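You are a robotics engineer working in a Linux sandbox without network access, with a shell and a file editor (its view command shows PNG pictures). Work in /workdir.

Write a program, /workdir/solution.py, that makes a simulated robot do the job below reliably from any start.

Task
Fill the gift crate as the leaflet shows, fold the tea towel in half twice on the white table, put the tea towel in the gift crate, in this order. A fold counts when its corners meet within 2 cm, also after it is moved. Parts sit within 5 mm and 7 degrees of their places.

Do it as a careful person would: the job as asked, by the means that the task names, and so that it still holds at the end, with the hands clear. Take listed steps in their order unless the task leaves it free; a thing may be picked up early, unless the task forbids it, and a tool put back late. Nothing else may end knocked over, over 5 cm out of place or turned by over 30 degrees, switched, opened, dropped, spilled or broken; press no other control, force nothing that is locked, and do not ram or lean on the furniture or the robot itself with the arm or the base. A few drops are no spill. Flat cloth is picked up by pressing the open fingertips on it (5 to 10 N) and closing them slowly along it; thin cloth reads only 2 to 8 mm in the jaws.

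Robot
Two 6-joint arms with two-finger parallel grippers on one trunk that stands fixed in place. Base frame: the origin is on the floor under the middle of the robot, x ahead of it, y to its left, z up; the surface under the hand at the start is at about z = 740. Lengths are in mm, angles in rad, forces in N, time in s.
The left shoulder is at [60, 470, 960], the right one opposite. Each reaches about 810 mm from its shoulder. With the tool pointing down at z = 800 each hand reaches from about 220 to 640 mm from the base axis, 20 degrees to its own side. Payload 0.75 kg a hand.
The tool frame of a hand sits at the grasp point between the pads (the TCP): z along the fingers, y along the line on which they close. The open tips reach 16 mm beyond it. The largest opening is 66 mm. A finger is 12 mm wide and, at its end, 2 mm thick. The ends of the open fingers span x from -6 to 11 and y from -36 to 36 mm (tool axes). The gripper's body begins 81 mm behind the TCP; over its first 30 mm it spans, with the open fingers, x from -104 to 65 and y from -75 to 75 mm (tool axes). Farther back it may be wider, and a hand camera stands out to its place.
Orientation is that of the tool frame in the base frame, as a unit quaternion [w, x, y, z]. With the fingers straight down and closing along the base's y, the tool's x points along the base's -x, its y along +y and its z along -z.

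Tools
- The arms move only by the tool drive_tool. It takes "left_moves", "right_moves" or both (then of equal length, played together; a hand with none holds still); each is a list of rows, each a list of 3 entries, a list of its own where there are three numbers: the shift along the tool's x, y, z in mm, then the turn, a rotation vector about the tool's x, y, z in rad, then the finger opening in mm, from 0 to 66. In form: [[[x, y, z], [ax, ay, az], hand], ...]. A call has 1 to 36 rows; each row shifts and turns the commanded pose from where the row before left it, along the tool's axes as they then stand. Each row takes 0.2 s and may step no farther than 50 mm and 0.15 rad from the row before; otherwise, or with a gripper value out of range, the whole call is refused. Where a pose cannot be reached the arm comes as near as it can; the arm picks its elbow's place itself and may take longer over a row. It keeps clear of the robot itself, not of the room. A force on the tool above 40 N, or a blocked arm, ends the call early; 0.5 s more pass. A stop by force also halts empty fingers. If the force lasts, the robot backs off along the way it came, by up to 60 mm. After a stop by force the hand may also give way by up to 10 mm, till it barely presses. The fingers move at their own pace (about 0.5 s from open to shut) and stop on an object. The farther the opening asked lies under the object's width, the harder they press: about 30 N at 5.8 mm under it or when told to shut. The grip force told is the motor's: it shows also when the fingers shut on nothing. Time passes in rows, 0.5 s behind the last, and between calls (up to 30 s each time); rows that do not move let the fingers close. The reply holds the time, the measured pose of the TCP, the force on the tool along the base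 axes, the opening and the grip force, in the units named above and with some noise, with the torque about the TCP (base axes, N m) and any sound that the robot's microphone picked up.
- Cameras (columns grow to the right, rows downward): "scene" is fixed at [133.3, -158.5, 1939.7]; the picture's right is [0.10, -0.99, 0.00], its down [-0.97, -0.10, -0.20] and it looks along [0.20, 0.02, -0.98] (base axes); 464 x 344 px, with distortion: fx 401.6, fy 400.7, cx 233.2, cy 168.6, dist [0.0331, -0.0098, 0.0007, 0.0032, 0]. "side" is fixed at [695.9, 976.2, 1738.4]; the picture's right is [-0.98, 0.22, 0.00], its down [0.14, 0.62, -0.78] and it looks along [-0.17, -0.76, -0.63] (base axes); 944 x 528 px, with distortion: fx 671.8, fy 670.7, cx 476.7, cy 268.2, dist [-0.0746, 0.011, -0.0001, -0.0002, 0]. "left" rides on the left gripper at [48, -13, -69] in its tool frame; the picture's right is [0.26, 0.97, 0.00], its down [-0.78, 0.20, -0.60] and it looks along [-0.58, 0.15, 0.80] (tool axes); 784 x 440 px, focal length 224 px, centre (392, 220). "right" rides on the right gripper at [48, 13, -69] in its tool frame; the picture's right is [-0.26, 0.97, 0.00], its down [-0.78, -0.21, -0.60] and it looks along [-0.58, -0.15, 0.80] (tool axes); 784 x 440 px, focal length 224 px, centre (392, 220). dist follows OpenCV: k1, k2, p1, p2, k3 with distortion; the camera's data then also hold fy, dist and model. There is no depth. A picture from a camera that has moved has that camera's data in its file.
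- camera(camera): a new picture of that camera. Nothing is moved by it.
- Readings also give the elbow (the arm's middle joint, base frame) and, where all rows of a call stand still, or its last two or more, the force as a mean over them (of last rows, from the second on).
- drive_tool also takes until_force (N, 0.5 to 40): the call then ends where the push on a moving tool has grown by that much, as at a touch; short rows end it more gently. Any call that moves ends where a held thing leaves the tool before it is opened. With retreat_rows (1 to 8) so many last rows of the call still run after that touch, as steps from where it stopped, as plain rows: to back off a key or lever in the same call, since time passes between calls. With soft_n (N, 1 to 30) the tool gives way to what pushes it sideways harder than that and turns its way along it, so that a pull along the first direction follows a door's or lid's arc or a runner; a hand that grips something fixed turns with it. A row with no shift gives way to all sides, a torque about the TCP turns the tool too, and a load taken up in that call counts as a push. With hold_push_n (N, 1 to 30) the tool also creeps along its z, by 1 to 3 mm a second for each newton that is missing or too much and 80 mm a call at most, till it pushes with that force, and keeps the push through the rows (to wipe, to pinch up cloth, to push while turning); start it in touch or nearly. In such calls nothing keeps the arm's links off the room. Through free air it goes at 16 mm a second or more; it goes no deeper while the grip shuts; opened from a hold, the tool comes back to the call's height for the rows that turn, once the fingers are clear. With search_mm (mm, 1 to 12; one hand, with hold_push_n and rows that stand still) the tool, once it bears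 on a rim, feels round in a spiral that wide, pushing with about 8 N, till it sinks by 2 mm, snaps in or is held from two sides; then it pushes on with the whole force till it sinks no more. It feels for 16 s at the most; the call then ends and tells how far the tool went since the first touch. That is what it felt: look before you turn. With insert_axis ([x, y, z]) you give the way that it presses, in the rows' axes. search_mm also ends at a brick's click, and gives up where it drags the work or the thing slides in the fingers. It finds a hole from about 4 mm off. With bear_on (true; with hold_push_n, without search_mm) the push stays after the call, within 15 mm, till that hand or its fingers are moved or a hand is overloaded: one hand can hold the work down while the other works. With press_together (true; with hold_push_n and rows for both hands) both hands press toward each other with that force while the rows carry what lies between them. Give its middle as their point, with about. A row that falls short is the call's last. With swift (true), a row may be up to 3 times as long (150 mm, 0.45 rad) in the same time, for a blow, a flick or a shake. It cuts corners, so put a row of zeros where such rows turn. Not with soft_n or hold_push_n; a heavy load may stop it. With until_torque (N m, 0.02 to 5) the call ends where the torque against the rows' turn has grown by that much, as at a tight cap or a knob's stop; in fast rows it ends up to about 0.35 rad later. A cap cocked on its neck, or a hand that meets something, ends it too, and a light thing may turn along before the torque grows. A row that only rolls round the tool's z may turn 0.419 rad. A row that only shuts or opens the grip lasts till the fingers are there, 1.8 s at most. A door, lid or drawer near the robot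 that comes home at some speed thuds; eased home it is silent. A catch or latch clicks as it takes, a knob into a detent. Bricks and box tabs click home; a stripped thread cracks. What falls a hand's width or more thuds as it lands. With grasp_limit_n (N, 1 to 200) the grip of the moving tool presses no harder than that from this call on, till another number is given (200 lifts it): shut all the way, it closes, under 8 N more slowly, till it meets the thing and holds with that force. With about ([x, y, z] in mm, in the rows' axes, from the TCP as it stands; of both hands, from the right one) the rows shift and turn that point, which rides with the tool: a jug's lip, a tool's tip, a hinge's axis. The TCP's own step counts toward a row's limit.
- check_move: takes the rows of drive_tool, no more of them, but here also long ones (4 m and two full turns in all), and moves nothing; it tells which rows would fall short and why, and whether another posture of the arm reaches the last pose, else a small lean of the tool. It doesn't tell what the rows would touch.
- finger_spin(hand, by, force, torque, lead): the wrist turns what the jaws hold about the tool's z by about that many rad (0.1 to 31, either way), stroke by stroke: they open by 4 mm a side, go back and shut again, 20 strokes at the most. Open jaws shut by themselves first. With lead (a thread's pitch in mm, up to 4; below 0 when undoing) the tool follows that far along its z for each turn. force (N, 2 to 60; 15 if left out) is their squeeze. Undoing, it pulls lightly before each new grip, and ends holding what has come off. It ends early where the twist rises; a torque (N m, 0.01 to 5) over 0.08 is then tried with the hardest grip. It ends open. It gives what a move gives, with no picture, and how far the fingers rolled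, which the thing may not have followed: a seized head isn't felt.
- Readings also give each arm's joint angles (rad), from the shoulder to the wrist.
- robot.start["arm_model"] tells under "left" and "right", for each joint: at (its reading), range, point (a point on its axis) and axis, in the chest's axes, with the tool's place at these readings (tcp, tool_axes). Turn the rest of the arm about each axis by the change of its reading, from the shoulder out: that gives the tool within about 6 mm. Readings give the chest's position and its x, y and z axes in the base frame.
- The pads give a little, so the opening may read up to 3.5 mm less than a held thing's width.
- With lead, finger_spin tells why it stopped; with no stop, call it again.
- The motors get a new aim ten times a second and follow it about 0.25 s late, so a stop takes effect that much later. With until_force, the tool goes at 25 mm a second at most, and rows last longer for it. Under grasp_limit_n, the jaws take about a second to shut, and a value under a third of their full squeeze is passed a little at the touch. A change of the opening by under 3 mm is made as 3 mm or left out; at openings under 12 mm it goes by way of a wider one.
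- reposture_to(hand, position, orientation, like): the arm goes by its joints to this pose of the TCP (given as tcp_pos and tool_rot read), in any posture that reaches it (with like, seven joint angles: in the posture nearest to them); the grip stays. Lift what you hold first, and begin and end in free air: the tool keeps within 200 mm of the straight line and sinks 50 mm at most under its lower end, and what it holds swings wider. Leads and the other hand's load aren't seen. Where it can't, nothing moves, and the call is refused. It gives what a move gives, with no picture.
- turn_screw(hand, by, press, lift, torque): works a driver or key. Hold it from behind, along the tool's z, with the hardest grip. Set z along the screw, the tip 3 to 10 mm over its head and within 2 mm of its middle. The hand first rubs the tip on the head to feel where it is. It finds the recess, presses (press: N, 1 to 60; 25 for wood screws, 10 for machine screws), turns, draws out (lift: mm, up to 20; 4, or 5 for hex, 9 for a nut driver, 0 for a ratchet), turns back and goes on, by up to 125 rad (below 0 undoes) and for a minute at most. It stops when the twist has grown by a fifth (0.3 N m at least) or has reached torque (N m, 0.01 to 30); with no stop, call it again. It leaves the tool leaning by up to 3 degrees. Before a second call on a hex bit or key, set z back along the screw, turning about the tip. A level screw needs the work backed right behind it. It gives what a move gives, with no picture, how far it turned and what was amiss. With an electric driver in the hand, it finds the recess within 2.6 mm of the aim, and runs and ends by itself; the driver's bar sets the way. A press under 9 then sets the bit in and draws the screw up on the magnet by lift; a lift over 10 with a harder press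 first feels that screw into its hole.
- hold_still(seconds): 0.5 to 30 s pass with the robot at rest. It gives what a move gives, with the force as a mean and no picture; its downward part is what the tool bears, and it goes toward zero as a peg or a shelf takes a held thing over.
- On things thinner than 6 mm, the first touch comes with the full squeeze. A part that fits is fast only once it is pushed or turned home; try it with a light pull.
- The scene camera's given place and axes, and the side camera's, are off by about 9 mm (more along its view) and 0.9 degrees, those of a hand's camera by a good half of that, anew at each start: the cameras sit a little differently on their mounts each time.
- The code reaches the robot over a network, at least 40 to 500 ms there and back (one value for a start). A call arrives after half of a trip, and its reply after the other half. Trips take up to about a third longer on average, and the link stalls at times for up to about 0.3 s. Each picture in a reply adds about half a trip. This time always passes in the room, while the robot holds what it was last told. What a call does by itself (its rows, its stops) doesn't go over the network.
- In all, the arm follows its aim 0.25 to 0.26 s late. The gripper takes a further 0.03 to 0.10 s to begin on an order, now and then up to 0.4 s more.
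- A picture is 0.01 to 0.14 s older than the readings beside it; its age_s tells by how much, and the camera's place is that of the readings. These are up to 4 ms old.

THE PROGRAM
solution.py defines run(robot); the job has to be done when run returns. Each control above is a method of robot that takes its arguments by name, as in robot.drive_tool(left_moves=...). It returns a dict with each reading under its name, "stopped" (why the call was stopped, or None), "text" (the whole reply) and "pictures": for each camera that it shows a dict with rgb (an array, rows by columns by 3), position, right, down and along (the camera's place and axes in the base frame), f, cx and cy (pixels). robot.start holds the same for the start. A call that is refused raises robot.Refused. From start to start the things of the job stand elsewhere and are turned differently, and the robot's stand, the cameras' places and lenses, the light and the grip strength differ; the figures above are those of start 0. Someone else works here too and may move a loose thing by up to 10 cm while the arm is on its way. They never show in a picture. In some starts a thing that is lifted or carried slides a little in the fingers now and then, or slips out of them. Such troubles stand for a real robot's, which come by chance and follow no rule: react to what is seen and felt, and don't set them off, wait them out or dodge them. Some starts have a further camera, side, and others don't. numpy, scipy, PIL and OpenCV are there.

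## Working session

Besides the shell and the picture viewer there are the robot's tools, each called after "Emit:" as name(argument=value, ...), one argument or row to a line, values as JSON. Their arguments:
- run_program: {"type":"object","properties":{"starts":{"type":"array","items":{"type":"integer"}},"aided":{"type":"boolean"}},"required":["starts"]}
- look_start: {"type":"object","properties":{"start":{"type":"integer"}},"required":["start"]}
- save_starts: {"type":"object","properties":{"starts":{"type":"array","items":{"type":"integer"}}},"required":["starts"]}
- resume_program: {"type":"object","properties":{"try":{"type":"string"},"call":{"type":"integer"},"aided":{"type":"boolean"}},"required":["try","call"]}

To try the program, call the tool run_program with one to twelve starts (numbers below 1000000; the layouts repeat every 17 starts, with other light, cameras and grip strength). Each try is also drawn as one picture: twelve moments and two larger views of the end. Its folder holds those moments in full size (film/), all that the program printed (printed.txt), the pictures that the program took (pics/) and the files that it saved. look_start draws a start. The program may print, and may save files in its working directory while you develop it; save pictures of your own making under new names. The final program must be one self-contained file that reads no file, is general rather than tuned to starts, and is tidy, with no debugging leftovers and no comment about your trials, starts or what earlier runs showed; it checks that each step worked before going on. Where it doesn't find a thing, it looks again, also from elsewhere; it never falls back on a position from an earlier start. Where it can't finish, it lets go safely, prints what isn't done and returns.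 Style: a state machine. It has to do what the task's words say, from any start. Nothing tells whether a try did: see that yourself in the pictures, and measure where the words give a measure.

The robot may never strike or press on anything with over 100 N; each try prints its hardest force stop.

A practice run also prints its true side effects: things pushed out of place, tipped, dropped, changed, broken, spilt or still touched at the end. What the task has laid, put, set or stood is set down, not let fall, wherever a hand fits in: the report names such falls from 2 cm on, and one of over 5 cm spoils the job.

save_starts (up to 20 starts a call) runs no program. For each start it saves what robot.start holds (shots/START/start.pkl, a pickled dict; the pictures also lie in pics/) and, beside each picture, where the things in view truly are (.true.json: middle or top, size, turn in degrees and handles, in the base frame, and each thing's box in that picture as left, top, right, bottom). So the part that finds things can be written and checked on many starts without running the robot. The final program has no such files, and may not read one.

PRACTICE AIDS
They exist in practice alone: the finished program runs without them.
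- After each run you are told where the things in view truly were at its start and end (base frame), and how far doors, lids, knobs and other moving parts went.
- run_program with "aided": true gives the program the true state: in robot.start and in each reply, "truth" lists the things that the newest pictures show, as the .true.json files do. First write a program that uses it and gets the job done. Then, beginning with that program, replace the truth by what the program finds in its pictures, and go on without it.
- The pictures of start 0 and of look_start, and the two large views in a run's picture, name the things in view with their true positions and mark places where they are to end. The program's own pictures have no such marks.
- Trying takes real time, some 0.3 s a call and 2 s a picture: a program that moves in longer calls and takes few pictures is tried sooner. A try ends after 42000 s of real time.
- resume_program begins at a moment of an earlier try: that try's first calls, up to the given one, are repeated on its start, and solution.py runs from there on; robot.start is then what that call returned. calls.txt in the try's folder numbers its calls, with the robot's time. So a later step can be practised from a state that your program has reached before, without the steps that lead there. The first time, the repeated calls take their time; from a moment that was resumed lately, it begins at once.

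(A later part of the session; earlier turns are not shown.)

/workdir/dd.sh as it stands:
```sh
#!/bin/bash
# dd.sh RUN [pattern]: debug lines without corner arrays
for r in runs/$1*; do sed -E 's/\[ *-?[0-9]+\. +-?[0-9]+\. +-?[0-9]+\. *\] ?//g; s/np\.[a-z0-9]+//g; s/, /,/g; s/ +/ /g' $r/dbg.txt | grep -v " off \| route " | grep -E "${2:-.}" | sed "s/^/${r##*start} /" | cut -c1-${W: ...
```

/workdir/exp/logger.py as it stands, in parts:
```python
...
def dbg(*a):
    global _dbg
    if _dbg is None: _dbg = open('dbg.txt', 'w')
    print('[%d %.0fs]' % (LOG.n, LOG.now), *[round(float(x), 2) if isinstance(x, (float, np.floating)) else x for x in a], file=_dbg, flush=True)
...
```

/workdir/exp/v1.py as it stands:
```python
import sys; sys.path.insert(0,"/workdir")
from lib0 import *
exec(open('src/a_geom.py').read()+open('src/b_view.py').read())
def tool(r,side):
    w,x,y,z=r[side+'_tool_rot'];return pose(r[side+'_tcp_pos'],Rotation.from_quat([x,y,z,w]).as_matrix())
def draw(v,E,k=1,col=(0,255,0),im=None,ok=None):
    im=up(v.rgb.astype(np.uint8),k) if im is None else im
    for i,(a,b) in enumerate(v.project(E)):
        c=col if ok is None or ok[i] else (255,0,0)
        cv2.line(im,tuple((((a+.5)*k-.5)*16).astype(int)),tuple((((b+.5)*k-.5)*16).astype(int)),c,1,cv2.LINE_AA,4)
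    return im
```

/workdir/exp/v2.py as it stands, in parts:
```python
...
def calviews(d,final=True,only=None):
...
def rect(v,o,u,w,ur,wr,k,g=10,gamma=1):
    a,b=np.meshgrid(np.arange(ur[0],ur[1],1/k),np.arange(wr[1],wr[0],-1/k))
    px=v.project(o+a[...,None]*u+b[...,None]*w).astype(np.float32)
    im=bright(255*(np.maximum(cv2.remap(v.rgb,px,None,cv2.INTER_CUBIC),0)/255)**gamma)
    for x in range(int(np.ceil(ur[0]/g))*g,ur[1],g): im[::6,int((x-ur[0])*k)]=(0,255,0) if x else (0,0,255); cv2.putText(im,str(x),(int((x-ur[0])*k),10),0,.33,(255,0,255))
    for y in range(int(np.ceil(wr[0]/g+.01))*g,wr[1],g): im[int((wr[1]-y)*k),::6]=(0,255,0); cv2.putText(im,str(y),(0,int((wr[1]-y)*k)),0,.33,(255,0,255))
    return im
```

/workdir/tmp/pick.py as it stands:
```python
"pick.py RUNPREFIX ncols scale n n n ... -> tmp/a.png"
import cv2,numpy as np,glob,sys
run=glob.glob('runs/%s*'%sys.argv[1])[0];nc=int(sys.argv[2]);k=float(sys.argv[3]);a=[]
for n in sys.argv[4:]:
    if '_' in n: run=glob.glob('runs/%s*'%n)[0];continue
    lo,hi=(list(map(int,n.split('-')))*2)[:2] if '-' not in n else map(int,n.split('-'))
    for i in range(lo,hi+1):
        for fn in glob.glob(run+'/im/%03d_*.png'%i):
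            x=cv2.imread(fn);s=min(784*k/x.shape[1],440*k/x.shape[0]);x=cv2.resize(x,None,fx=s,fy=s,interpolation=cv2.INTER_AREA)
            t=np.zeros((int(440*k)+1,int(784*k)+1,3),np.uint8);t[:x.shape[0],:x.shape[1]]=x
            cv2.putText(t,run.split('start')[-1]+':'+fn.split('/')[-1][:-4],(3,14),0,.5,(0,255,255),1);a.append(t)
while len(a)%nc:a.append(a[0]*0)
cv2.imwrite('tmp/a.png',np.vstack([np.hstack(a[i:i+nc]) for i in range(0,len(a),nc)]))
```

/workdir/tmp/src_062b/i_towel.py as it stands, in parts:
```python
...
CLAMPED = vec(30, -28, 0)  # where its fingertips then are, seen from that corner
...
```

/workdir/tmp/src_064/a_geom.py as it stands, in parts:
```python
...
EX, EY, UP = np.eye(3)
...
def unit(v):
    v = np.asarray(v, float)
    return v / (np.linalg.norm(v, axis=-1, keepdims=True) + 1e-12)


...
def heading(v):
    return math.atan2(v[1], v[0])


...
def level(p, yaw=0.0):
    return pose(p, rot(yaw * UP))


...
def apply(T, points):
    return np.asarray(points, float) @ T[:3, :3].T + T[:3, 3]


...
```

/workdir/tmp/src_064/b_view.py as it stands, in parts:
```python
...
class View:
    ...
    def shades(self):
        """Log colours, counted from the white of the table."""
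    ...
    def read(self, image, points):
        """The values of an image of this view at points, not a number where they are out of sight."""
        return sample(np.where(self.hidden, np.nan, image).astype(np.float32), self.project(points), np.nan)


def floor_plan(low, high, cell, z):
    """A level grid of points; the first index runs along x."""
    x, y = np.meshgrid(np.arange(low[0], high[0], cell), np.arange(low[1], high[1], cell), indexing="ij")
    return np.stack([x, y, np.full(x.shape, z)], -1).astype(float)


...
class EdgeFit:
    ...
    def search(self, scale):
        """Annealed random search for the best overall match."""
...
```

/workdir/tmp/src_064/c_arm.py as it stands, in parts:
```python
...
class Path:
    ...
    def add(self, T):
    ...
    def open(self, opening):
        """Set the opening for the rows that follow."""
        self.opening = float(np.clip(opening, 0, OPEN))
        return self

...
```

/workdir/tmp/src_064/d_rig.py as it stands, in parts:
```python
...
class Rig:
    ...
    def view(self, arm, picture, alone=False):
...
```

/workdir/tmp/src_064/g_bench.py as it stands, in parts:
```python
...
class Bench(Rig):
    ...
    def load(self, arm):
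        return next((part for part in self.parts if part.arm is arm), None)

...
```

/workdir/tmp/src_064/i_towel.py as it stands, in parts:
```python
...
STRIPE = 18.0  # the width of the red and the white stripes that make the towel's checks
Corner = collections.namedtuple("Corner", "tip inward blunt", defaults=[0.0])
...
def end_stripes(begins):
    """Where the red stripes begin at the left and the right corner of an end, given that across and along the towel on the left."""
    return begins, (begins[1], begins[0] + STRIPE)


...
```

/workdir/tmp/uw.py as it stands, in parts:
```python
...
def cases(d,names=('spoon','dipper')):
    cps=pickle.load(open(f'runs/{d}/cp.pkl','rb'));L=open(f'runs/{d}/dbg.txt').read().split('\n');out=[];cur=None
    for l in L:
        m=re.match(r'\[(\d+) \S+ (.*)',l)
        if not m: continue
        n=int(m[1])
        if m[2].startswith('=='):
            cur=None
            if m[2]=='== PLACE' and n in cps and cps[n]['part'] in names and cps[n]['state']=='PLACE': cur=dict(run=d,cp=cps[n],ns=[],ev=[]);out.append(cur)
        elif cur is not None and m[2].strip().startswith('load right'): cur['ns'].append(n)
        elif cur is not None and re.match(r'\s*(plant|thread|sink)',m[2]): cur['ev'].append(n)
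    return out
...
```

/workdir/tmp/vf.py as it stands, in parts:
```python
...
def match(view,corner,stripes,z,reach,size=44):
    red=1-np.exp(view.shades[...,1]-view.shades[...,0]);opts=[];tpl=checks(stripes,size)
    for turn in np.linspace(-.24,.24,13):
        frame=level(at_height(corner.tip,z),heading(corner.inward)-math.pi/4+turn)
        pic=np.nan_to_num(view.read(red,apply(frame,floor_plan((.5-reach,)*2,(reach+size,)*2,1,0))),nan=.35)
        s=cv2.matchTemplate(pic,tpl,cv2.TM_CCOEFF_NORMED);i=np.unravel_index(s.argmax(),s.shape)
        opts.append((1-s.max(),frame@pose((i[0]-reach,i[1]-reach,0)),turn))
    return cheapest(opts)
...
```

```bash
cd /workdir; python tmp/pick.py 064_start428 3 0.75 816 821 826 828 830 842 851 858 870 
```

```text
(no output)
```

View /workdir/tmp/a.png

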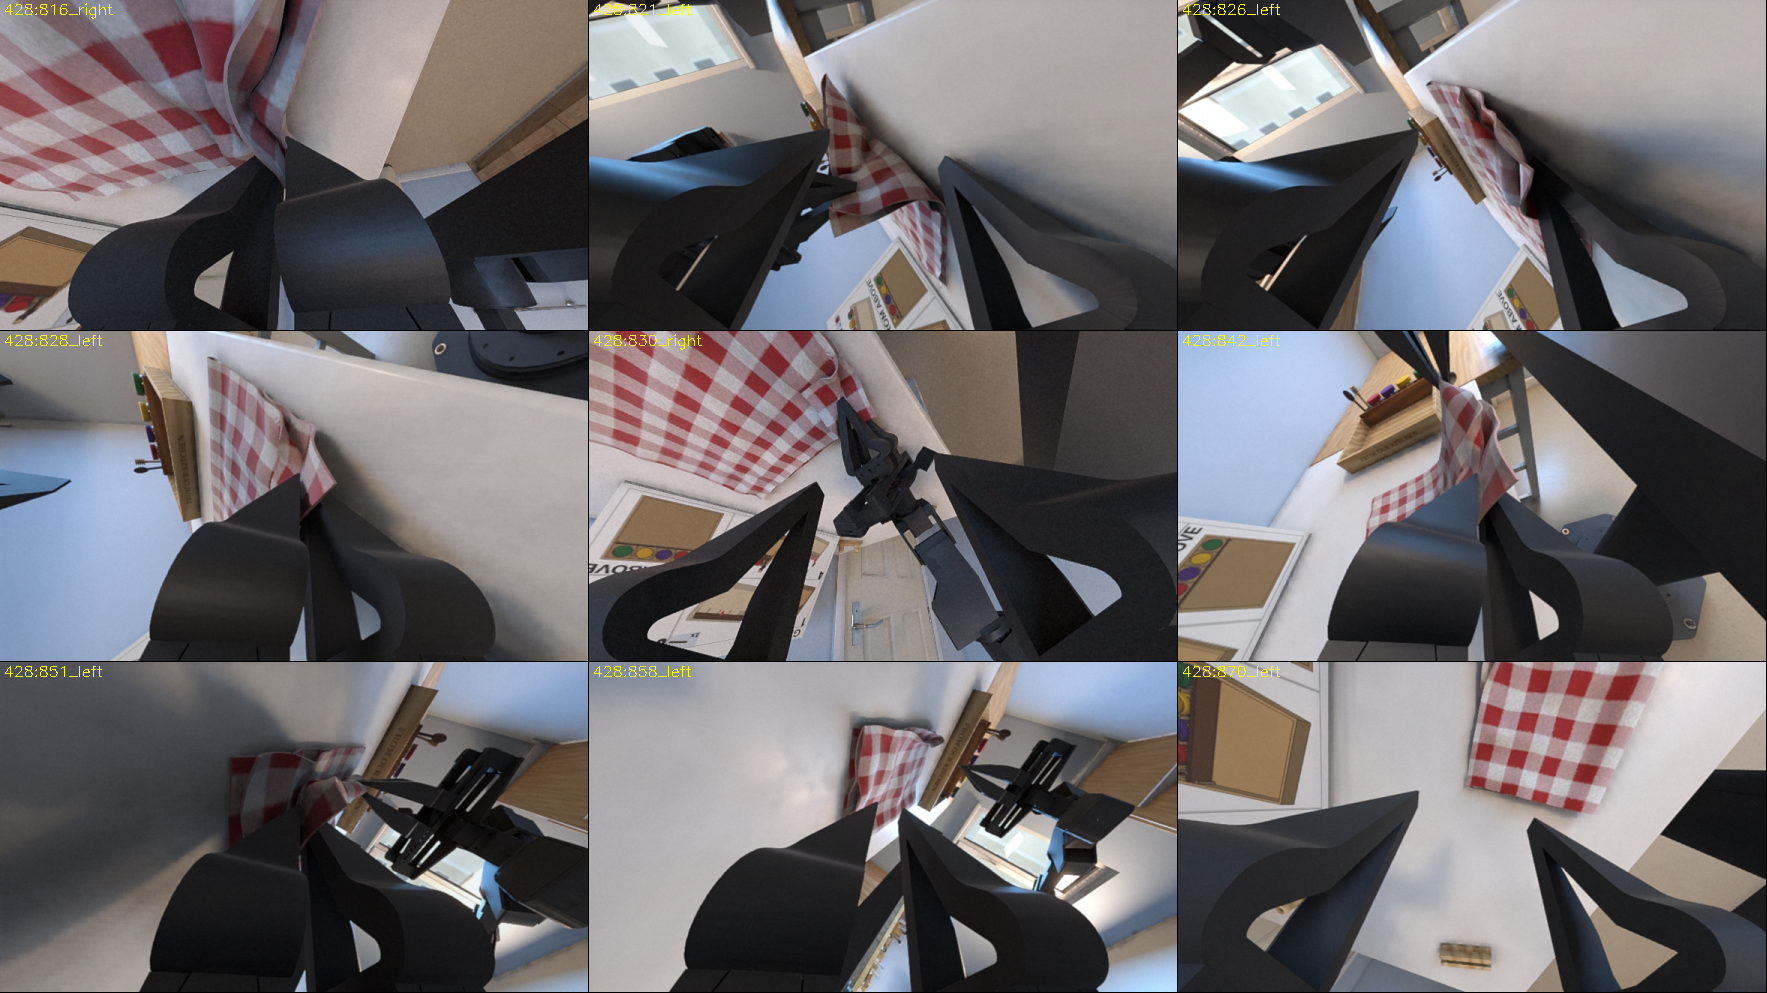

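```bash
cd /workdir; W=140 ./dd.sh 064_ 'LIFTED|DROPPED' | cut -c1-140 | sed -E 's/\([-0-9,]+\) \([-0-9,]+\) (\([-0-9,]+\) \([-0-9,]+\)) left.*/\1/' | paste - - ; W=140 ./dd.sh 063_ 'LIFTED|DROPPED' | cut -c1-140 | sed -E 's/\([-0-9,]+\) \([-0-9,]+\) (\([-0-9,]+\) \([-0-9,]+\)) left.*/\1/' ; cat tmp/pick.py; cat exp/v2.py
```

```text
416 [568 775s] LIFTED 0.0 [66.0,2.9] (53,-16,83) (62,-11,65)	416 [572 782s] DROPPED [66.0,43.9] (14,3,1) (28,7,2)
416 [858 1234s] LIFTED 0.0 [66.0,2.9] (59,-25,91) (64,-15,75)	416 [862 1241s] DROPPED [66.0,43.9] (13,10,8) (32,7,2)
417 [705 1020s] LIFTED 0.0 [65.8,3.1] (71,-8,87) (43,-30,60)	417 [709 1027s] DROPPED [65.8,44.1] (6,8,22) (12,10,1)
417 [1115 1689s] LIFTED 0.0 [65.7,2.8] (71,-36,91) (70,-20,75)	417 [1119 1696s] DROPPED [65.7,43.8] (7,-2,18) (1,6,10)
419 [627 1031s] LIFTED 0.0 [65.9,3.0] (51,-19,82) (52,-13,67)	419 [631 1040s] DROPPED [65.9,43.7] (13,7,3) (14,6,2)
419 [1061 1825s] LIFTED 0.0 [65.9,3.3] (68,-21,62) (63,-7,61)	419 [1065 1833s] DROPPED [65.9,44.4] (24,-26,31) (35,10,2)
421 [528 652s] LIFTED 0.0 [66.0,4.3] (50,-14,67) (62,-3,57)	421 [532 659s] DROPPED [66.0,44.3] (22,-6,12) (23,-4,1)
421 [1056 1491s] LIFTED 0.0 [65.7,4.7] (63,-15,84) (59,-14,59)	421 [1060 1498s] DROPPED [65.7,43.7] (12,-7,5) (10,-12,1)
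423 [650 1124s] LIFTED 0.0 [65.9,5.2] (76,-35,94) (77,-14,69)	423 [654 1132s] DROPPED [65.9,44.0] (14,-11,41) (24,-3,23)
423 [1182 2112s] LIFTED 0.0 [65.9,3.3] (61,-15,82) (73,-10,71)	423 [1186 2120s] DROPPED [65.9,44.4] (27,13,25) (39,10,14)
425 [505 896s] LIFTED 0.0 [65.7,4.5] (63,-18,68) (64,-11,64)	425 [509 909s] DROPPED [65.7,44.5] (24,-17,45) (30,7,6)
425 [942 1762s] LIFTED 0.0 [65.9,3.0] (62,-10,73) (59,-11,69)	425 [946 1770s] DROPPED [65.9,44.0] (23,9,13) (30,11,2)
426 [812 1179s] LIFTED 0.0 [65.9,3.2] (68,-28,100) (71,-22,74)	426 [816 1186s] DROPPED [65.9,44.2] (16,5,26) (29,2,29)
428 [665 943s] LIFTED 0.0 [65.6,2.4] (89,-26,97) (78,-18,98)	428 [669 950s] DROPPED [65.6,44.4] (47,-52,54) (46,-47,52)
428 [822 1215s] LIFTED 0.0 [66.0,2.7] (81,-15,86) (57,-20,78)	428 [826 1222s] DROPPED [66.0,43.7] (71,-55,17) (15,8,27)
429 [729 1219s] LIFTED 0.0 [65.7,4.2] (59,-18,84) (53,-17,71)	429 [733 1227s] DROPPED [65.7,44.1] (13,7,18) (26,12,2)
430 [530 687s] LIFTED 0.0 [66.0,2.8] (65,-18,84) (59,-24,72)	430 [534 694s] DROPPED [66.0,44.0] (15,-1,4) (22,0,1)
430 [934 1323s] LIFTED 0.0 [65.6,4.4] (64,-25,89) (65,-27,71)	430 [938 1330s] DROPPED [65.6,43.6] (6,0,29) (5,-11,13)
430 [1215 1761s] LIFTED 0.0 [66.0,2.8] (59,-18,67) (47,-24,47)	430 [1219 1768s] DROPPED [66.0,43.6] (19,-2,8) (25,7,4)
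431 [469 612s] LIFTED 0.0 [65.8,3.8] (87,-18,82) (85,-17,81)	431 [473 619s] DROPPED [65.8,43.8] (27,-6,24) (26,-1,7)
431 [941 1338s] LIFTED 0.0 [65.8,3.3] (79,-25,75) (71,-26,71)	431 [945 1345s] DROPPED [65.8,44.3] (24,-13,17) (21,-7,7)
432 [418 585s] LIFTED 0.0 [65.8,5.0] (74,-17,80) (76,-17,68)	432 [422 592s] DROPPED [65.8,43.9] (32,6,21) (40,5,1)
401 [417 613s] LIFTED 0.0 [65.9,4.5] (61,-13,71) (63,-15,57)
401 [421 620s] DROPPED [65.9,17.5] (35,8,20) (40,10,15)
401 [448 662s] LIFTED 0.0 [65.6,3.1] (62,-12,69) (63,-8,60)
401 [452 669s] DROPPED [65.6,18.1] (27,-1,10) (40,12,14)
401 [742 1176s] LIFTED 0.0 [65.9,2.7] (89,-4,83) (71,-8,56)
401 [746 1184s] DROPPED [65.9,17.7] (25,12,13) (36,-1,1)
402 [473 639s] LIFTED 0.0 [65.9,4.6] (67,-9,59) (69,-5,57)
402 [477 645s] DROPPED [65.9,17.6] (28,6,10) (37,6,3)
402 [862 1269s] LIFTED 0.0 [65.9,5.7] (62,-11,73) (68,-11,66)
402 [866 1275s] DROPPED [65.9,17.8] (14,-1,4) (26,2,1)
403 [441 621s] LIFTED 0.0 [65.5,4.2] (68,-14,75) (72,-7,71)
403 [445 628s] DROPPED [65.5,18.2] (36,7,22) (38,7,4)
403 [718 1081s] LIFTED 0.0 [65.9,2.9] (70,-8,81) (65,-3,64)
403 [722 1088s] DROPPED [65.9,18.1] (42,-66,136) (32,11,11)
404 [455 618s] LIFTED 0.0 [65.7,4.8] (68,-6,57) (68,-2,55)
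404 [459 625s] DROPPED [65.7,17.7] (24,4,10) (29,8,3)
405 [573 841s] LIFTED 0.0 [65.8,4.7] (62,-24,91) (58,-29,77)
405 [577 848s] DROPPED [65.8,17.7] (15,8,7) (20,13,7)
405 [976 1524s] LIFTED 0.0 [66.0,2.6] (73,-44,57) (75,-23,62)
405 [980 1530s] DROPPED [66.0,17.7] (11,-33,10) (23,6,8)
406 [568 850s] LIFTED 0.0 [66.0,2.8] (74,-25,78) (68,-9,69)
406 [572 857s] DROPPED [66.0,17.8] (17,-17,23) (24,7,3)
407 [745 1041s] LIFTED 0.0 [65.9,4.4] (69,-26,86) (62,-6,64)
407 [749 1047s] DROPPED [65.9,18.5] (11,6,33) (22,15,1)
410 [441 574s] LIFTED 0.0 [66.1,3.4] (66,-11,66) (64,-13,59)
410 [445 580s] DROPPED [66.1,18.4] (119,-52,22) (37,11,13)
411 [475 655s] LIFTED 0.0 [65.7,4.4] (71,-24,72) (71,-22,67)
411 [479 661s] DROPPED [65.7,18.5] (21,-10,24) (11,-17,5)
411 [759 1149s] LIFTED 0.0 [65.7,4.0] (70,-7,67) (69,-2,60)
411 [763 1156s] DROPPED [65.7,18.1] (41,-65,134) (23,11,1)
414 [516 744s] LIFTED 0.0 [65.7,3.4] (77,-14,69) (73,-12,76)
414 [520 756s] DROPPED [65.7,18.4] (27,-2,12) (22,6,2)
414 [789 1234s] LIFTED 0.0 [65.9,4.0] (66,-13,79) (66,-21,52)
414 [793 1241s] DROPPED [65.9,17.9] (47,-77,143) (26,-4,1)
415 [507 856s] LIFTED 0.0 [65.9,2.9] (71,-16,79) (78,-15,62)
415 [511 864s] DROPPED [65.9,17.8] (38,3,42) (36,8,17)
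"pick.py RUNPREFIX ncols scale n n n ... -> tmp/a.png"
import cv2,numpy as np,glob,sys
run=glob.glob('runs/%s*'%sys.argv[1])[0];nc=int(sys.argv[2]);k=float(sys.argv[3]);a=[]
for n in sys.argv[4:]:
    if '_' in n: run=glob.glob('runs/%s*'%n)[0];continue
    lo,hi=(list(map(int,n.split('-')))*2)[:2] if '-' not in n else map(int,n.split('-'))
    for i in range(lo,hi+1):
        for fn in glob.glob(run+'/im/%03d_*.png'%i):
            x=cv2.imread(fn);s=min(784*k/x.shape[1],440*k/x.shape[0]);x=cv2.resize(x,None,fx=s,fy=s,interpolation=cv2.INTER_AREA)
            t=np.zeros((int(440*k)+1,int(784*k)+1,3),np.uint8);t[:x.shape[0],:x.shape[1]]=x
            cv2.putText(t,run.split('start')[-1]+':'+fn.split('/')[-1][:-4],(3,14),0,.5,(0,255,255),1);a.append(t)
while len(a)%nc:a.append(a[0]*0)
cv2.imwrite('tmp/a.png',np.vstack([np.hstack(a[i:i+nc]) for i in range(0,len(a),nc)]))
import sys, os; sys.path.insert(0,"/workdir")
from lib0 import *
for _f in sorted(glob.glob('src/*.py')): exec(compile(open(_f).read(),_f,'exec'))
exec('def tool'+open('exp/v1.py').read().split('def tool')[1])
def g6(g): return np.r_[g[:3], g[3:] / DEG].round(1)
def calviews(d,final=True,only=None):
    "dict n -> calibrated View (with .cam .tool .truth .read)"
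    C=pickle.load(open(f'runs/{d}/views.pkl','rb'));out={};th={}
    for n,name,kw,r,t in runlog(d):
        if 'left_tcp_pos' in r:last=r
        for t in r.get('truth') or []: th[t['name']+('_top' if 'top' in t else '')]=t
        if n in C and (only is None or n in only):
            (c,p),=r['pictures'].items();p=dict(p,rgb=rd(f'runs/{d}/'+p['rgb']));v=View(p,C[n][0 if final else 1]);v.picture=p
            v.hidden=np.unpackbits(C[n][2])[:v.hidden.size].reshape(v.hidden.shape)*255;v.cam=c;v.arm=None if c=='scene' else c;v.tool=C[n][3];v.truth=dict(th);v.rd=last;v.n=n;out[n]=v
    return out
def tpose(t,z=740): return pose(at_height(t['centre'],z),rot(t['yaw']*DEG*UP))
def bright(im): return np.clip(im*min(2.5,200/np.percentile(im,90)),0,255).astype(np.uint8)
def rect(v,o,u,w,ur,wr,k,g=10,gamma=1):
    a,b=np.meshgrid(np.arange(ur[0],ur[1],1/k),np.arange(wr[1],wr[0],-1/k))
    px=v.project(o+a[...,None]*u+b[...,None]*w).astype(np.float32)
    im=bright(255*(np.maximum(cv2.remap(v.rgb,px,None,cv2.INTER_CUBIC),0)/255)**gamma)
    for x in range(int(np.ceil(ur[0]/g))*g,ur[1],g): im[::6,int((x-ur[0])*k)]=(0,255,0) if x else (0,0,255); cv2.putText(im,str(x),(int((x-ur[0])*k),10),0,.33,(255,0,255))
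    for y in range(int(np.ceil(wr[0]/g+.01))*g,wr[1],g): im[int((wr[1]-y)*k),::6]=(0,255,0); cv2.putText(im,str(y),(0,int((wr[1]-y)*k)),0,.33,(255,0,255))
    return im
```

```bash
cd /workdir; cat > tmp/cl.py <<'E'
"rectified right-camera views of the clamp"
exec(open('exp/v2.py').read())
import re
out=[];data=[]
for d in sorted(glob.glob('runs/06[34]_*')):
    d=d[5:]
    L=open(f'runs/{d}/dbg.txt').read().split('\n')
    cps=pickle.load(open(f'runs/{d}/cp.pkl','rb'))
    ns=[(int(re.match(r'\[(\d+)',l)[1]),l) for l in L if re.search(r'\] CLAMPED',l)]
    ms=[int(re.match(r'\[(\d+)',l)[1]) for l in L if re.search(r'\]   clamp ',l)]
    V=calviews(d,final=False,only=ms)
    for m in ms:
        n,l=[x for x in ns if x[0]<m][-1]
        cp=cps[max(k for k in cps if k<=n)]
        left,right=[Corner(*c) for c in cp['folder']['corners']]
        frame=level(left.tip,heading(left.inward+right.inward))
        v=V[m]
        tr=re.findall(r'\((-?\d+), (-?\d+), (-?\d+)\)',l)[:4]
        im=rect(v,frame[:3,3]+8*UP,frame[:3,0],frame[:3,1],(-30,170),(-150,30),1.6,g=1000)
        cv2.putText(im,'%s:%d %s'%(d[-3:],m,' '.join(','.join(t) for t in tr[2:])),(2,22),0,.45,(0,0,255),1)
        out.append(im[...,::-1]);data.append((d,m,v,frame,cp['folder']['stripes'],tr))
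while len(out)%6: out.append(out[0]*0)
cv2.imwrite('tmp/a.png',np.vstack([np.hstack(out[i:i+6]) for i in range(0,len(out),6)]))
pickle.dump(data,open('tmp/cl.pkl','wb'))
print(len(data))
E
python tmp/cl.py
```

```text
38
```

View /workdir/tmp/a.png

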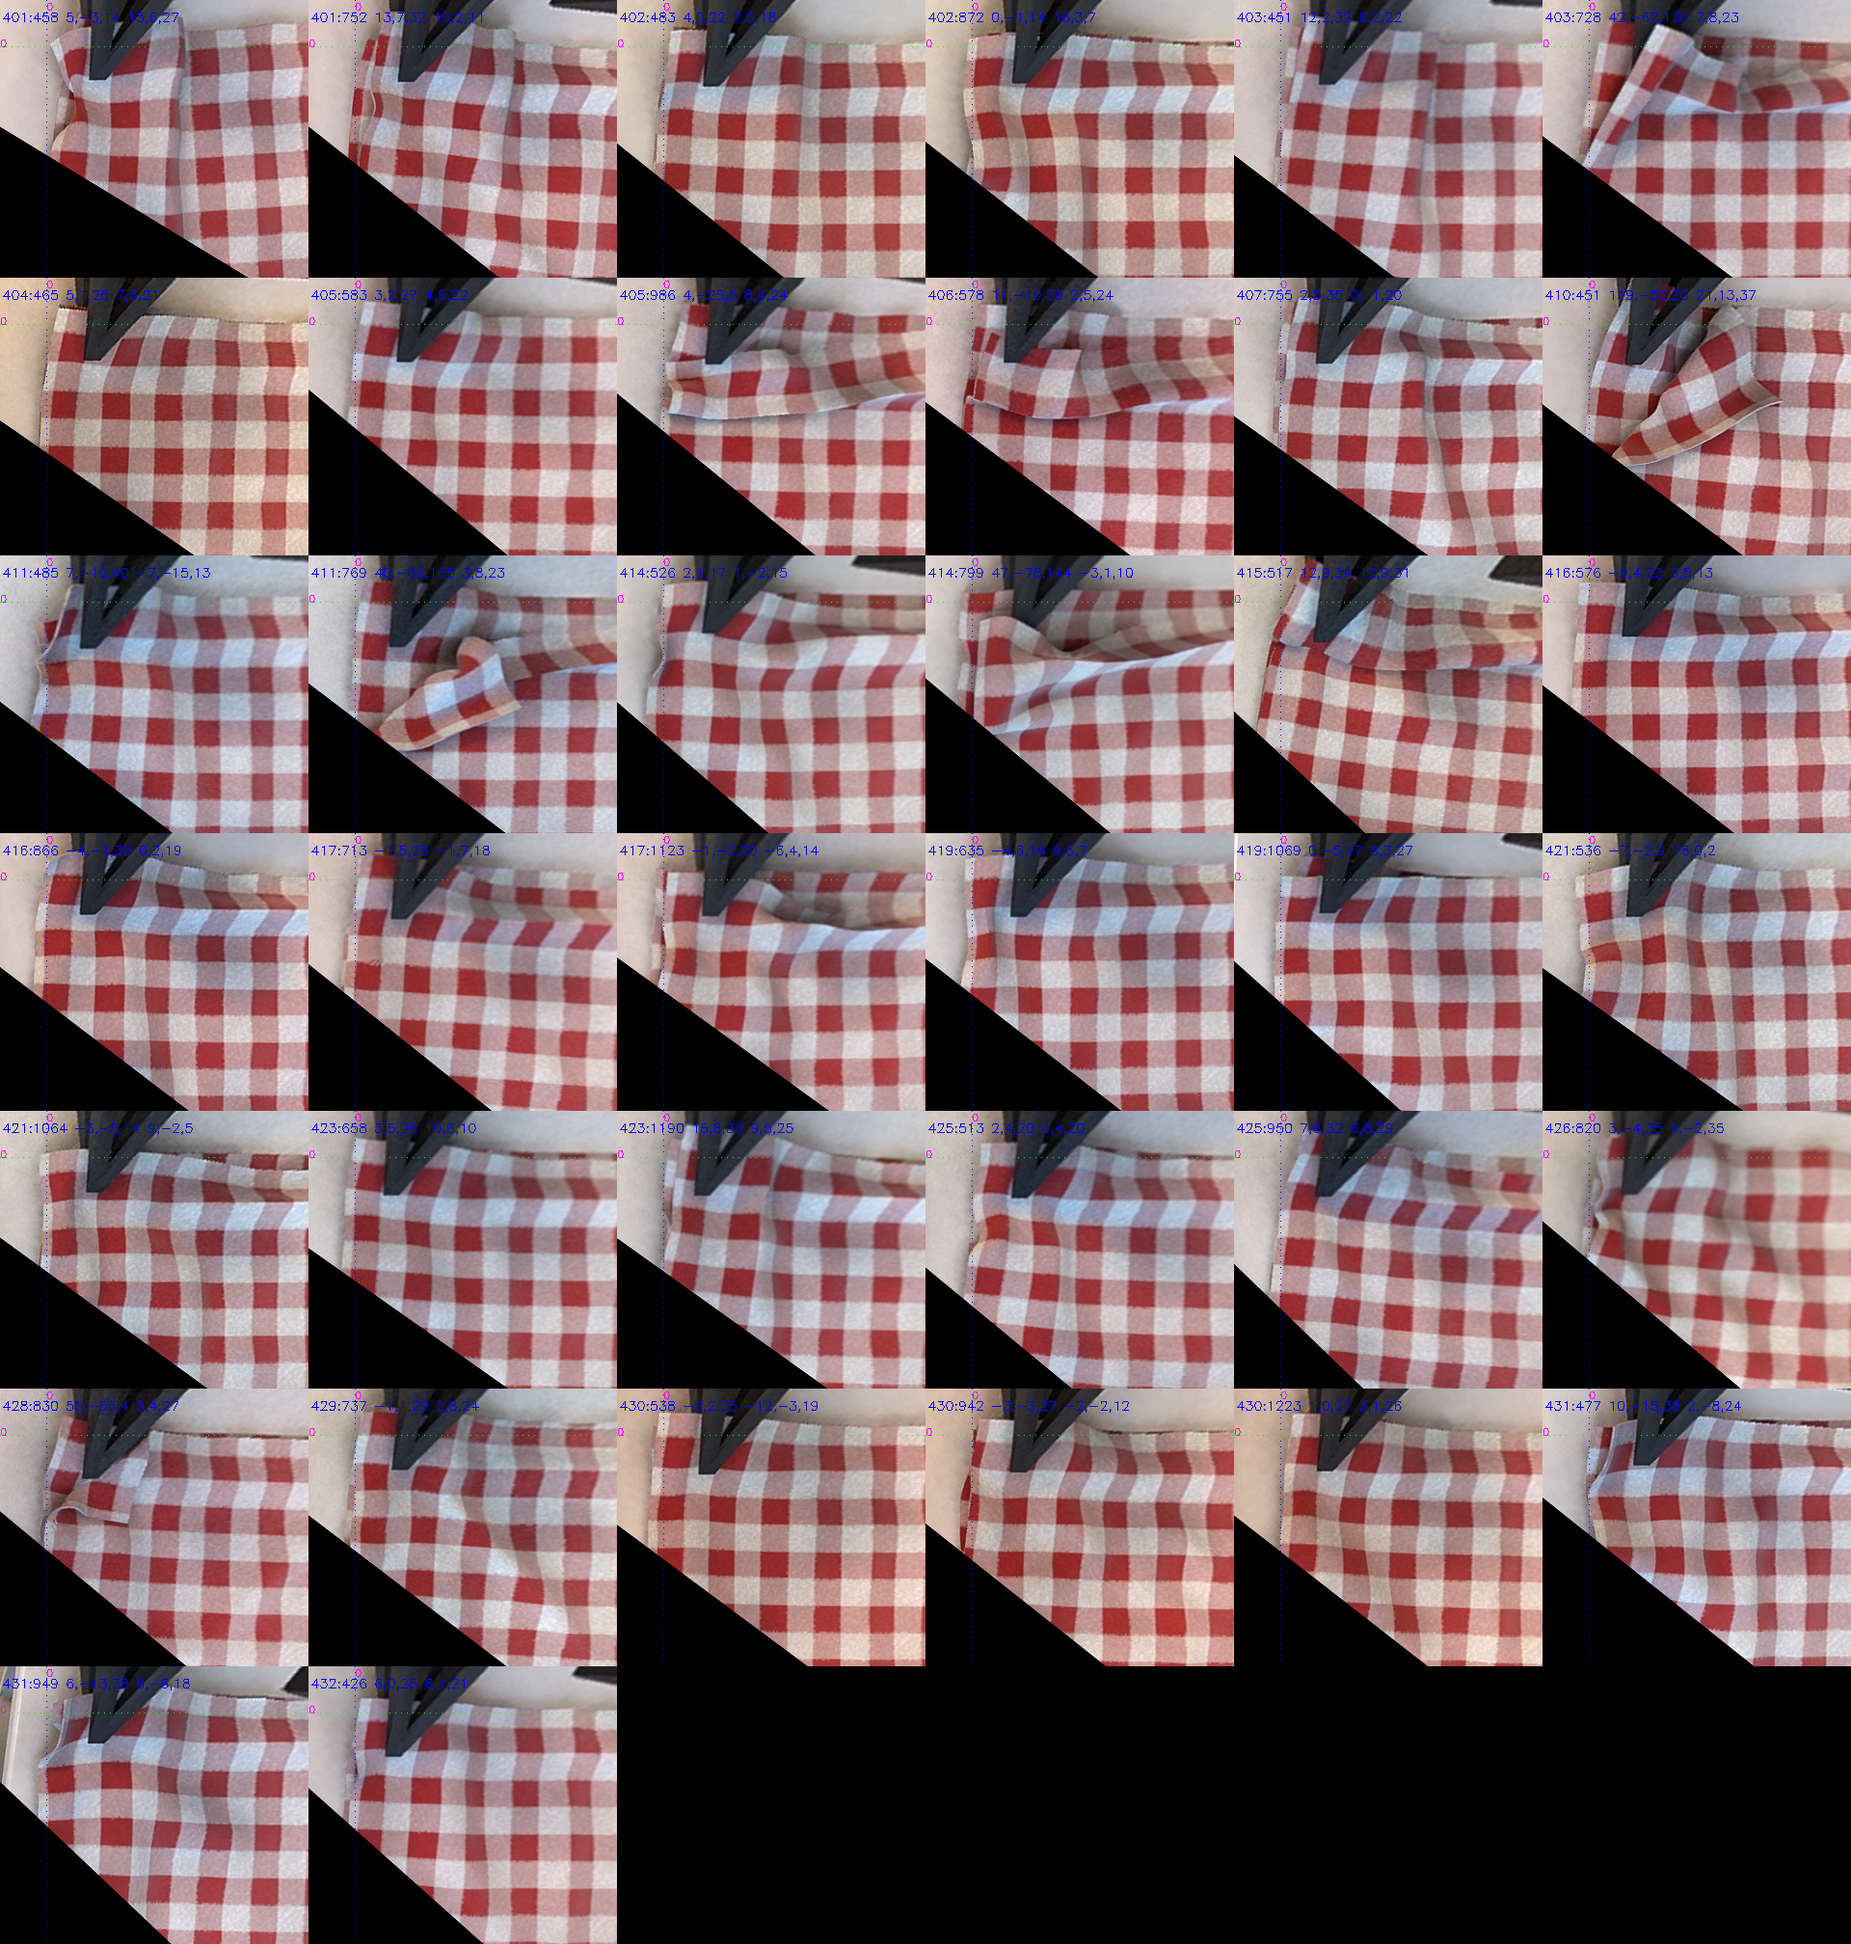

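```bash
cd /workdir; cat > tmp/cl2.py <<'E'
exec(open('exp/v2.py').read())
data=pickle.load(open('tmp/cl.pkl','rb'))
BAD={('403',728),('405',986),('406',578),('410',451),('411',769),('414',799),('415',517),('428',830)}
def cc(view, corner, stripes, height, reach, start=(0,0), size=(44,44)):
    redness = 1 - np.exp(view.shades[..., 1] - view.shades[..., 0])
    checks = np.add.outer(*[np.float32((np.arange(n) + s + 0.5 - begin) % (2 * STRIPE) < STRIPE) for begin,s,n in zip(stripes,start,size)])
    plan, options = floor_plan(np.add(start,0.5 - reach), np.add(start,size)+reach, 1.0, height), []
    for turn in np.linspace(-0.24, 0.24, 13):
        frame = level(corner.tip, heading(corner.inward) - math.pi / 4 + turn)
        scores = cv2.matchTemplate(np.nan_to_num(view.read(redness, apply(frame, plan)), nan=0.35),
                                   cv2.GaussianBlur(checks, (0, 0), 1), cv2.TM_CCOEFF_NORMED)
        x, y = np.unravel_index(scores.argmax(), scores.shape)
        options.append((1 - scores.max(), (x-reach,y-reach,round(turn,2))))
    return min(options)
rows=[]
for d,m,v,frame,stripes,tr in data:
    c=Corner(frame[:3,3],frame[:3,:3]@unit((1,-1,0)))
    s=end_stripes(stripes)[1]
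    r=[cc(v,c,s,10,12,st,sz) for st,sz in (((26,8),(44,44)),((26,8),(54,72)),((26,24),(44,44)),((26,24),(54,54)),((20,40),(54,44)))]
    rows.append(((d[-3:],m) in BAD,r[1][0],d[-3:],m,[round(float(x[0]),2) for x in r],r[1][1],tr[2:]))
for r in sorted(rows): print(r[0],*r[2:])
E
python tmp/cl2.py | sed -E "s/np\.[a-z0-9]+//g; s/'//g"
```

```text
False 417 1123 [0.11, 0.13, 0.12, 0.13, 0.13] ((-3), (-3), (-0.04)) [(-1, -2, 20), (-6, 4, 14)]
False 419 1069 [0.11, 0.13, 0.12, 0.15, 0.12] ((-3), (-8), (0.0)) [(0, -5, 17), (8, 3, 27)]
False 404 465 [0.14, 0.13, 0.15, 0.16, 0.11] ((-5), (-4), (-0.04)) [(5, 1, 25), (7, 5, 21)]
False 430 942 [0.14, 0.15, 0.13, 0.14, 0.15] ((-9), (-4), (-0.04)) [(-3, -3, 27), (-2, -2, 12)]
False 421 1064 [0.14, 0.16, 0.14, 0.16, 0.1] ((-2), (-8), (0.0)) [(-3, -5, 14), (9, -2, 5)]
False 416 576 [0.17, 0.16, 0.22, 0.21, 0.18] ((-10), (-12), (-0.04)) [(-9, 4, 22), (3, 5, 13)]
False 432 426 [0.21, 0.17, 0.2, 0.19, 0.1] ((-7), (-3), (-0.04)) [(6, 0, 25), (6, 1, 21)]
False 403 451 [0.19, 0.18, 0.18, 0.17, 0.17] ((-12), (6), (-0.08)) [(12, 2, 32), (6, 2, 22)]
False 402 483 [0.22, 0.18, 0.21, 0.18, 0.11] ((-8), (-2), (-0.08)) [(4, 0, 22), (7, 5, 18)]
False 430 538 [0.22, 0.18, 0.26, 0.23, 0.14] ((-9), (-11), (-0.04)) [(-9, 2, 25), (-12, -3, 19)]
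False 429 737 [0.2, 0.19, 0.22, 0.23, 0.16] ((-12), (-4), (-0.04)) [(-1, 1, 29), (2, 8, 24)]
False 417 713 [0.2, 0.2, 0.22, 0.22, 0.19] ((-12), (-5), (-0.08)) [(-1, 5, 28), (-1, 7, 18)]
False 423 658 [0.21, 0.2, 0.25, 0.25, 0.15] ((-9), (-7), (-0.08)) [(3, 5, 26), (10, 6, 10)]
False 414 526 [0.23, 0.21, 0.22, 0.23, 0.18] ((-10), (-9), (-0.08)) [(2, 1, 17), (1, -2, 15)]
False 407 755 [0.29, 0.22, 0.22, 0.23, 0.16] ((-12), (0), (-0.04)) [(2, 5, 35), (0, 11, 20)]
False 402 872 [0.21, 0.22, 0.23, 0.23, 0.16] ((-4), (-8), (0.0)) [(0, -1, 14), (16, 3, 7)]
False 401 752 [0.13, 0.22, 0.14, 0.16, 0.12] ((12), (11), (-0.16)) [(13, 7, 32), (10, 2, 11)]
False 431 477 [0.31, 0.23, 0.23, 0.23, 0.12] ((-7), (-4), (0.04)) [(10, -15, 38), (2, -8, 24)]
False 405 583 [0.21, 0.23, 0.29, 0.28, 0.23] ((-11), (-2), (-0.08)) [(3, 2, 27), (4, 5, 22)]
False 423 1190 [0.2, 0.23, 0.14, 0.23, 0.16] ((12), (11), (-0.2)) [(15, 8, 33), (9, 5, 25)]
False 411 485 [0.31, 0.23, 0.26, 0.21, 0.16] ((-9), (-11), (0.0)) [(7, -10, 40), (-7, -15, 13)]
False 416 866 [0.23, 0.24, 0.18, 0.23, 0.19] ((12), (0), (-0.16)) [(-4, -1, 30), (0, 2, 19)]
False 430 1223 [0.24, 0.24, 0.27, 0.27, 0.15] ((-12), (1), (-0.08)) [(1, 0, 27), (3, 1, 26)]
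False 431 949 [0.31, 0.27, 0.16, 0.21, 0.15] ((12), (4), (-0.16)) [(6, -13, 38), (6, -6, 18)]
False 426 820 [0.23, 0.28, 0.24, 0.26, 0.18] ((12), (4), (-0.16)) [(3, -4, 35), (9, -2, 35)]
False 419 635 [0.26, 0.28, 0.26, 0.29, 0.22] ((-4), (12), (0.12)) [(-4, 6, 16), (9, 5, 7)]
False 425 950 [0.32, 0.28, 0.26, 0.27, 0.22] ((-12), (1), (-0.12)) [(7, 6, 32), (6, 8, 29)]
False 401 458 [0.26, 0.29, 0.22, 0.22, 0.18] ((-12), (1), (0.0)) [(5, -3, 14), (15, 6, 27)]
False 425 513 [0.29, 0.29, 0.29, 0.31, 0.21] ((-10), (0), (-0.08)) [(2, 4, 20), (4, 4, 20)]
False 421 536 [0.32, 0.3, 0.29, 0.27, 0.19] ((-8), (-11), (0.04)) [(-7, -2, 9), (18, 0, 2)]
True 415 517 [0.23, 0.25, 0.24, 0.25, 0.23] ((-5), (-6), (-0.16)) [(12, 9, 34), (12, 9, 31)]
True 406 578 [0.33, 0.32, 0.24, 0.3, 0.25] ((12), (6), (-0.2)) [(11, -10, 20), (2, 5, 24)]
True 405 986 [0.27, 0.33, 0.19, 0.31, 0.24] ((12), (8), (-0.16)) [(4, -25, 5), (8, 4, 24)]
True 403 728 [0.37, 0.43, 0.36, 0.33, 0.27] ((-4), (-8), (-0.04)) [(42, -67, 136), (7, 8, 23)]
True 428 830 [0.52, 0.53, 0.38, 0.42, 0.46] ((12), (12), (0.2)) [(55, -56, 4), (5, 4, 27)]
True 411 769 [0.29, 0.54, 0.48, 0.6, 0.51] ((4), (6), (-0.24)) [(40, -66, 135), (3, 8, 23)]
True 410 451 [0.29, 0.56, 0.61, 0.7, 0.51] ((-10), (9), (-0.24)) [(119, -52, 20), (21, 13, 37)]
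True 414 799 [0.27, 0.6, 0.56, 0.59, 0.47] ((12), (-12), (0.12)) [(47, -78, 144), (-3, 1, 10)]
```

```bash
cd /workdir; python - <<'E'
s=open('tmp/cl2.py').read()
s=s.replace("r=[cc(v,c,s,10,12,st,sz) for st,sz in (((26,8),(44,44)),((26,8),(54,72)),((26,24),(44,44)),((26,24),(54,54)),((20,40),(54,44)))]",
"c2=c._replace(tip=apply(frame,(-3,6,0)));r=[cc(v,c2,s,h,re,st,sz) for h,re,st,sz in ((14,10,(32,10),(44,44)),(14,10,(32,10),(54,72)),(18,10,(32,10),(54,72)),(14,12,(32,10),(40,64)),(14,10,(32,22),(44,44)))]")
open('tmp/cl2.py','w').write(s)
E
python tmp/cl2.py | sed -E "s/np\.[a-z0-9]+//g; s/'//g"; ./dd.sh 063_ CLAMPED | cut -c1-100
```

```text
False 417 1123 [0.09, 0.13, 0.17, 0.11, 0.11] ((3), (-2), (-0.04)) [(-1, -2, 20), (-6, 4, 14)]
False 404 465 [0.1, 0.14, 0.17, 0.1, 0.12] ((1), (-3), (-0.04)) [(5, 1, 25), (7, 5, 21)]
False 430 942 [0.11, 0.15, 0.18, 0.11, 0.1] ((-3), (-3), (-0.04)) [(-3, -3, 27), (-2, -2, 12)]
False 419 1069 [0.1, 0.15, 0.19, 0.1, 0.12] ((3), (-7), (0.0)) [(0, -5, 17), (8, 3, 27)]
False 403 451 [0.13, 0.15, 0.15, 0.13, 0.15] ((-5), (7), (-0.08)) [(12, 2, 32), (6, 2, 22)]
False 417 713 [0.09, 0.16, 0.2, 0.13, 0.13] ((-6), (-3), (-0.08)) [(-1, 5, 28), (-1, 7, 18)]
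False 432 426 [0.18, 0.17, 0.2, 0.16, 0.18] ((-1), (-2), (-0.04)) [(6, 0, 25), (6, 1, 21)]
False 421 1064 [0.12, 0.17, 0.21, 0.14, 0.14] ((4), (-7), (0.0)) [(-3, -5, 14), (9, -2, 5)]
False 402 483 [0.18, 0.17, 0.2, 0.17, 0.19] ((0), (-3), (-0.04)) [(4, 0, 22), (7, 5, 18)]
False 429 737 [0.1, 0.18, 0.22, 0.13, 0.14] ((-6), (-3), (-0.04)) [(-1, 1, 29), (2, 8, 24)]
False 416 576 [0.15, 0.18, 0.23, 0.14, 0.19] ((-4), (-10), (-0.04)) [(-9, 4, 22), (3, 5, 13)]
False 430 538 [0.19, 0.2, 0.25, 0.18, 0.23] ((-3), (-10), (-0.04)) [(-9, 2, 25), (-12, -3, 19)]
False 407 755 [0.22, 0.2, 0.23, 0.2, 0.25] ((-8), (3), (-0.08)) [(2, 5, 35), (0, 11, 20)]
False 411 485 [0.26, 0.22, 0.26, 0.22, 0.23] ((-2), (-10), (0.0)) [(7, -10, 40), (-7, -15, 13)]
False 416 866 [0.25, 0.22, 0.25, 0.22, 0.27] ((-9), (-8), (-0.04)) [(-4, -1, 30), (0, 2, 19)]
False 423 1190 [0.2, 0.23, 0.26, 0.21, 0.21] ((-10), (7), (-0.12)) [(15, 8, 33), (9, 5, 25)]
False 414 526 [0.16, 0.23, 0.28, 0.19, 0.18] ((-3), (-9), (-0.04)) [(2, 1, 17), (1, -2, 15)]
False 425 950 [0.16, 0.23, 0.27, 0.22, 0.26] ((-9), (4), (-0.16)) [(7, 6, 32), (6, 8, 29)]
False 431 949 [0.3, 0.23, 0.24, 0.24, 0.28] ((-6), (-8), (0.04)) [(6, -13, 38), (6, -6, 18)]
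False 423 658 [0.2, 0.24, 0.28, 0.2, 0.23] ((-4), (-5), (-0.08)) [(3, 5, 26), (10, 6, 10)]
False 405 583 [0.19, 0.24, 0.28, 0.21, 0.26] ((-5), (-1), (-0.08)) [(3, 2, 27), (4, 5, 22)]
False 402 872 [0.2, 0.25, 0.29, 0.2, 0.23] ((2), (-6), (0.0)) [(0, -1, 14), (16, 3, 7)]
False 401 752 [0.3, 0.25, 0.26, 0.24, 0.15] ((-10), (7), (-0.08)) [(13, 7, 32), (10, 2, 11)]
False 431 477 [0.25, 0.25, 0.28, 0.2, 0.21] ((-1), (-3), (0.04)) [(10, -15, 38), (2, -8, 24)]
False 430 1223 [0.21, 0.27, 0.31, 0.22, 0.27] ((-8), (4), (-0.12)) [(1, 0, 27), (3, 1, 26)]
False 401 458 [0.34, 0.29, 0.33, 0.31, 0.25] ((-8), (3), (-0.04)) [(5, -3, 14), (15, 6, 27)]
False 421 536 [0.28, 0.3, 0.35, 0.28, 0.26] ((-1), (-10), (0.04)) [(-7, -2, 9), (18, 0, 2)]
False 426 820 [0.26, 0.31, 0.35, 0.27, 0.23] ((-10), (1), (-0.08)) [(3, -4, 35), (9, -2, 35)]
False 425 513 [0.26, 0.31, 0.35, 0.29, 0.3] ((-4), (2), (-0.08)) [(2, 4, 20), (4, 4, 20)]
False 419 635 [0.25, 0.32, 0.28, 0.23, 0.24] ((5), (10), (0.16)) [(-4, 6, 16), (9, 5, 7)]
True 415 517 [0.18, 0.25, 0.29, 0.22, 0.21] ((-1), (-2), (-0.2)) [(12, 9, 34), (12, 9, 31)]
True 405 986 [0.48, 0.4, 0.41, 0.42, 0.41] ((-10), (1), (0.0)) [(4, -25, 5), (8, 4, 24)]
True 403 728 [0.42, 0.41, 0.45, 0.43, 0.35] ((4), (-10), (0.0)) [(42, -67, 136), (7, 8, 23)]
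True 406 578 [0.33, 0.48, 0.48, 0.4, 0.3] ((-10), (-3), (0.04)) [(11, -10, 20), (2, 5, 24)]
True 411 769 [0.46, 0.56, 0.57, 0.45, 0.61] ((10), (9), (-0.24)) [(40, -66, 135), (3, 8, 23)]
True 428 830 [0.61, 0.61, 0.63, 0.61, 0.65] ((-1), (-4), (-0.04)) [(55, -56, 4), (5, 4, 27)]
True 410 451 [0.34, 0.61, 0.61, 0.49, 0.65] ((-4), (10), (-0.24)) [(119, -52, 20), (21, 13, 37)]
True 414 799 [0.48, 0.71, 0.73, 0.58, 0.61] ((-10), (-10), (0.2)) [(47, -78, 144), (-3, 1, 10)]
401 [423 626s] CLAMPED [2.5,17.5] (285,7,1) (288,7,2) (15,-1,28) (17,2,27) left (3,0,1) right (-2,-3
401 [454 676s] CLAMPED [2.2,18.1] (277,24,1) (280,24,2) (5,-3,14) (15,6,27) left (3,0,1) right (-11,
401 [748 1190s] CLAMPED [2.3,17.7] (295,-6,1) (296,-3,3) (13,7,32) (10,2,11) left (1,3,2) right (3,5
402 [479 651s] CLAMPED [2.4,17.6] (289,3,1) (291,3,3) (4,0,22) (7,5,18) left (2,0,2) right (-3,-5,4)
402 [868 1281s] CLAMPED [2.2,17.8] (287,5,2) (290,4,3) (0,-1,14) (16,3,7) left (3,-1,1) right (-16,-
403 [447 635s] CLAMPED [2.3,18.2] (288,4,1) (290,3,2) (12,2,32) (6,2,22) left (2,-1,1) right (6,0,10
403 [724 1094s] CLAMPED [1.7,18.1] (294,0,1) (283,4,7) (42,-67,136) (7,8,23) left (-11,4,6) right (3
404 [461 631s] CLAMPED [2.4,17.7] (292,3,1) (295,2,2) (5,1,25) (7,5,21) left (3,-1,1) right (-2,-4,4
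405 [579 854s] CLAMPED [2.1,17.7] (294,-4,1) (293,-4,3) (3,2,27) (4,5,22) left (-1,0,2) right (-1,-3
405 [982 1536s] CLAMPED [2.3,17.7] (296,6,1) (289,6,4) (4,-25,5) (8,4,24) left (-7,0,3) right (-4,-2
406 [574 863s] CLAMPED [2.2,17.8] (291,2,1) (285,2,3) (11,-10,20) (2,5,24) left (-6,0,2) right (9,-1
407 [751 1053s] CLAMPED [2.2,18.5] (282,7,9) (285,-5,3) (2,5,35) (0,11,20) left (2,-12,-6) right (2,
410 [447 586s] CLAMPED [1.6,18.4] (299,2,1) (301,2,3) (119,-52,20) (21,13,37) left (2,0,2) right (97
411 [481 668s] CLAMPED [2.1,18.5] (285,7,2) (282,9,3) (7,-10,40) (-7,-15,13) left (-2,2,1) right (14
411 [765 1162s] CLAMPED [1.7,18.1] (295,2,5) (288,1,5) (40,-66,135) (3,8,23) left (-7,0,0) right (34
414 [522 762s] CLAMPED [2.3,18.4] (293,2,3) (282,10,2) (2,1,17) (1,-2,15) left (-11,8,-1) right (1,3
414 [795 1247s] CLAMPED [1.7,17.9] (283,12,6) (281,11,9) (47,-78,144) (-3,1,10) left (-2,-1,3) right
415 [513 870s] CLAMPED [3.4,17.8] (295,-12,1) (283,4,1) (12,9,34) (12,9,31) left (-12,16,0) right (0
```

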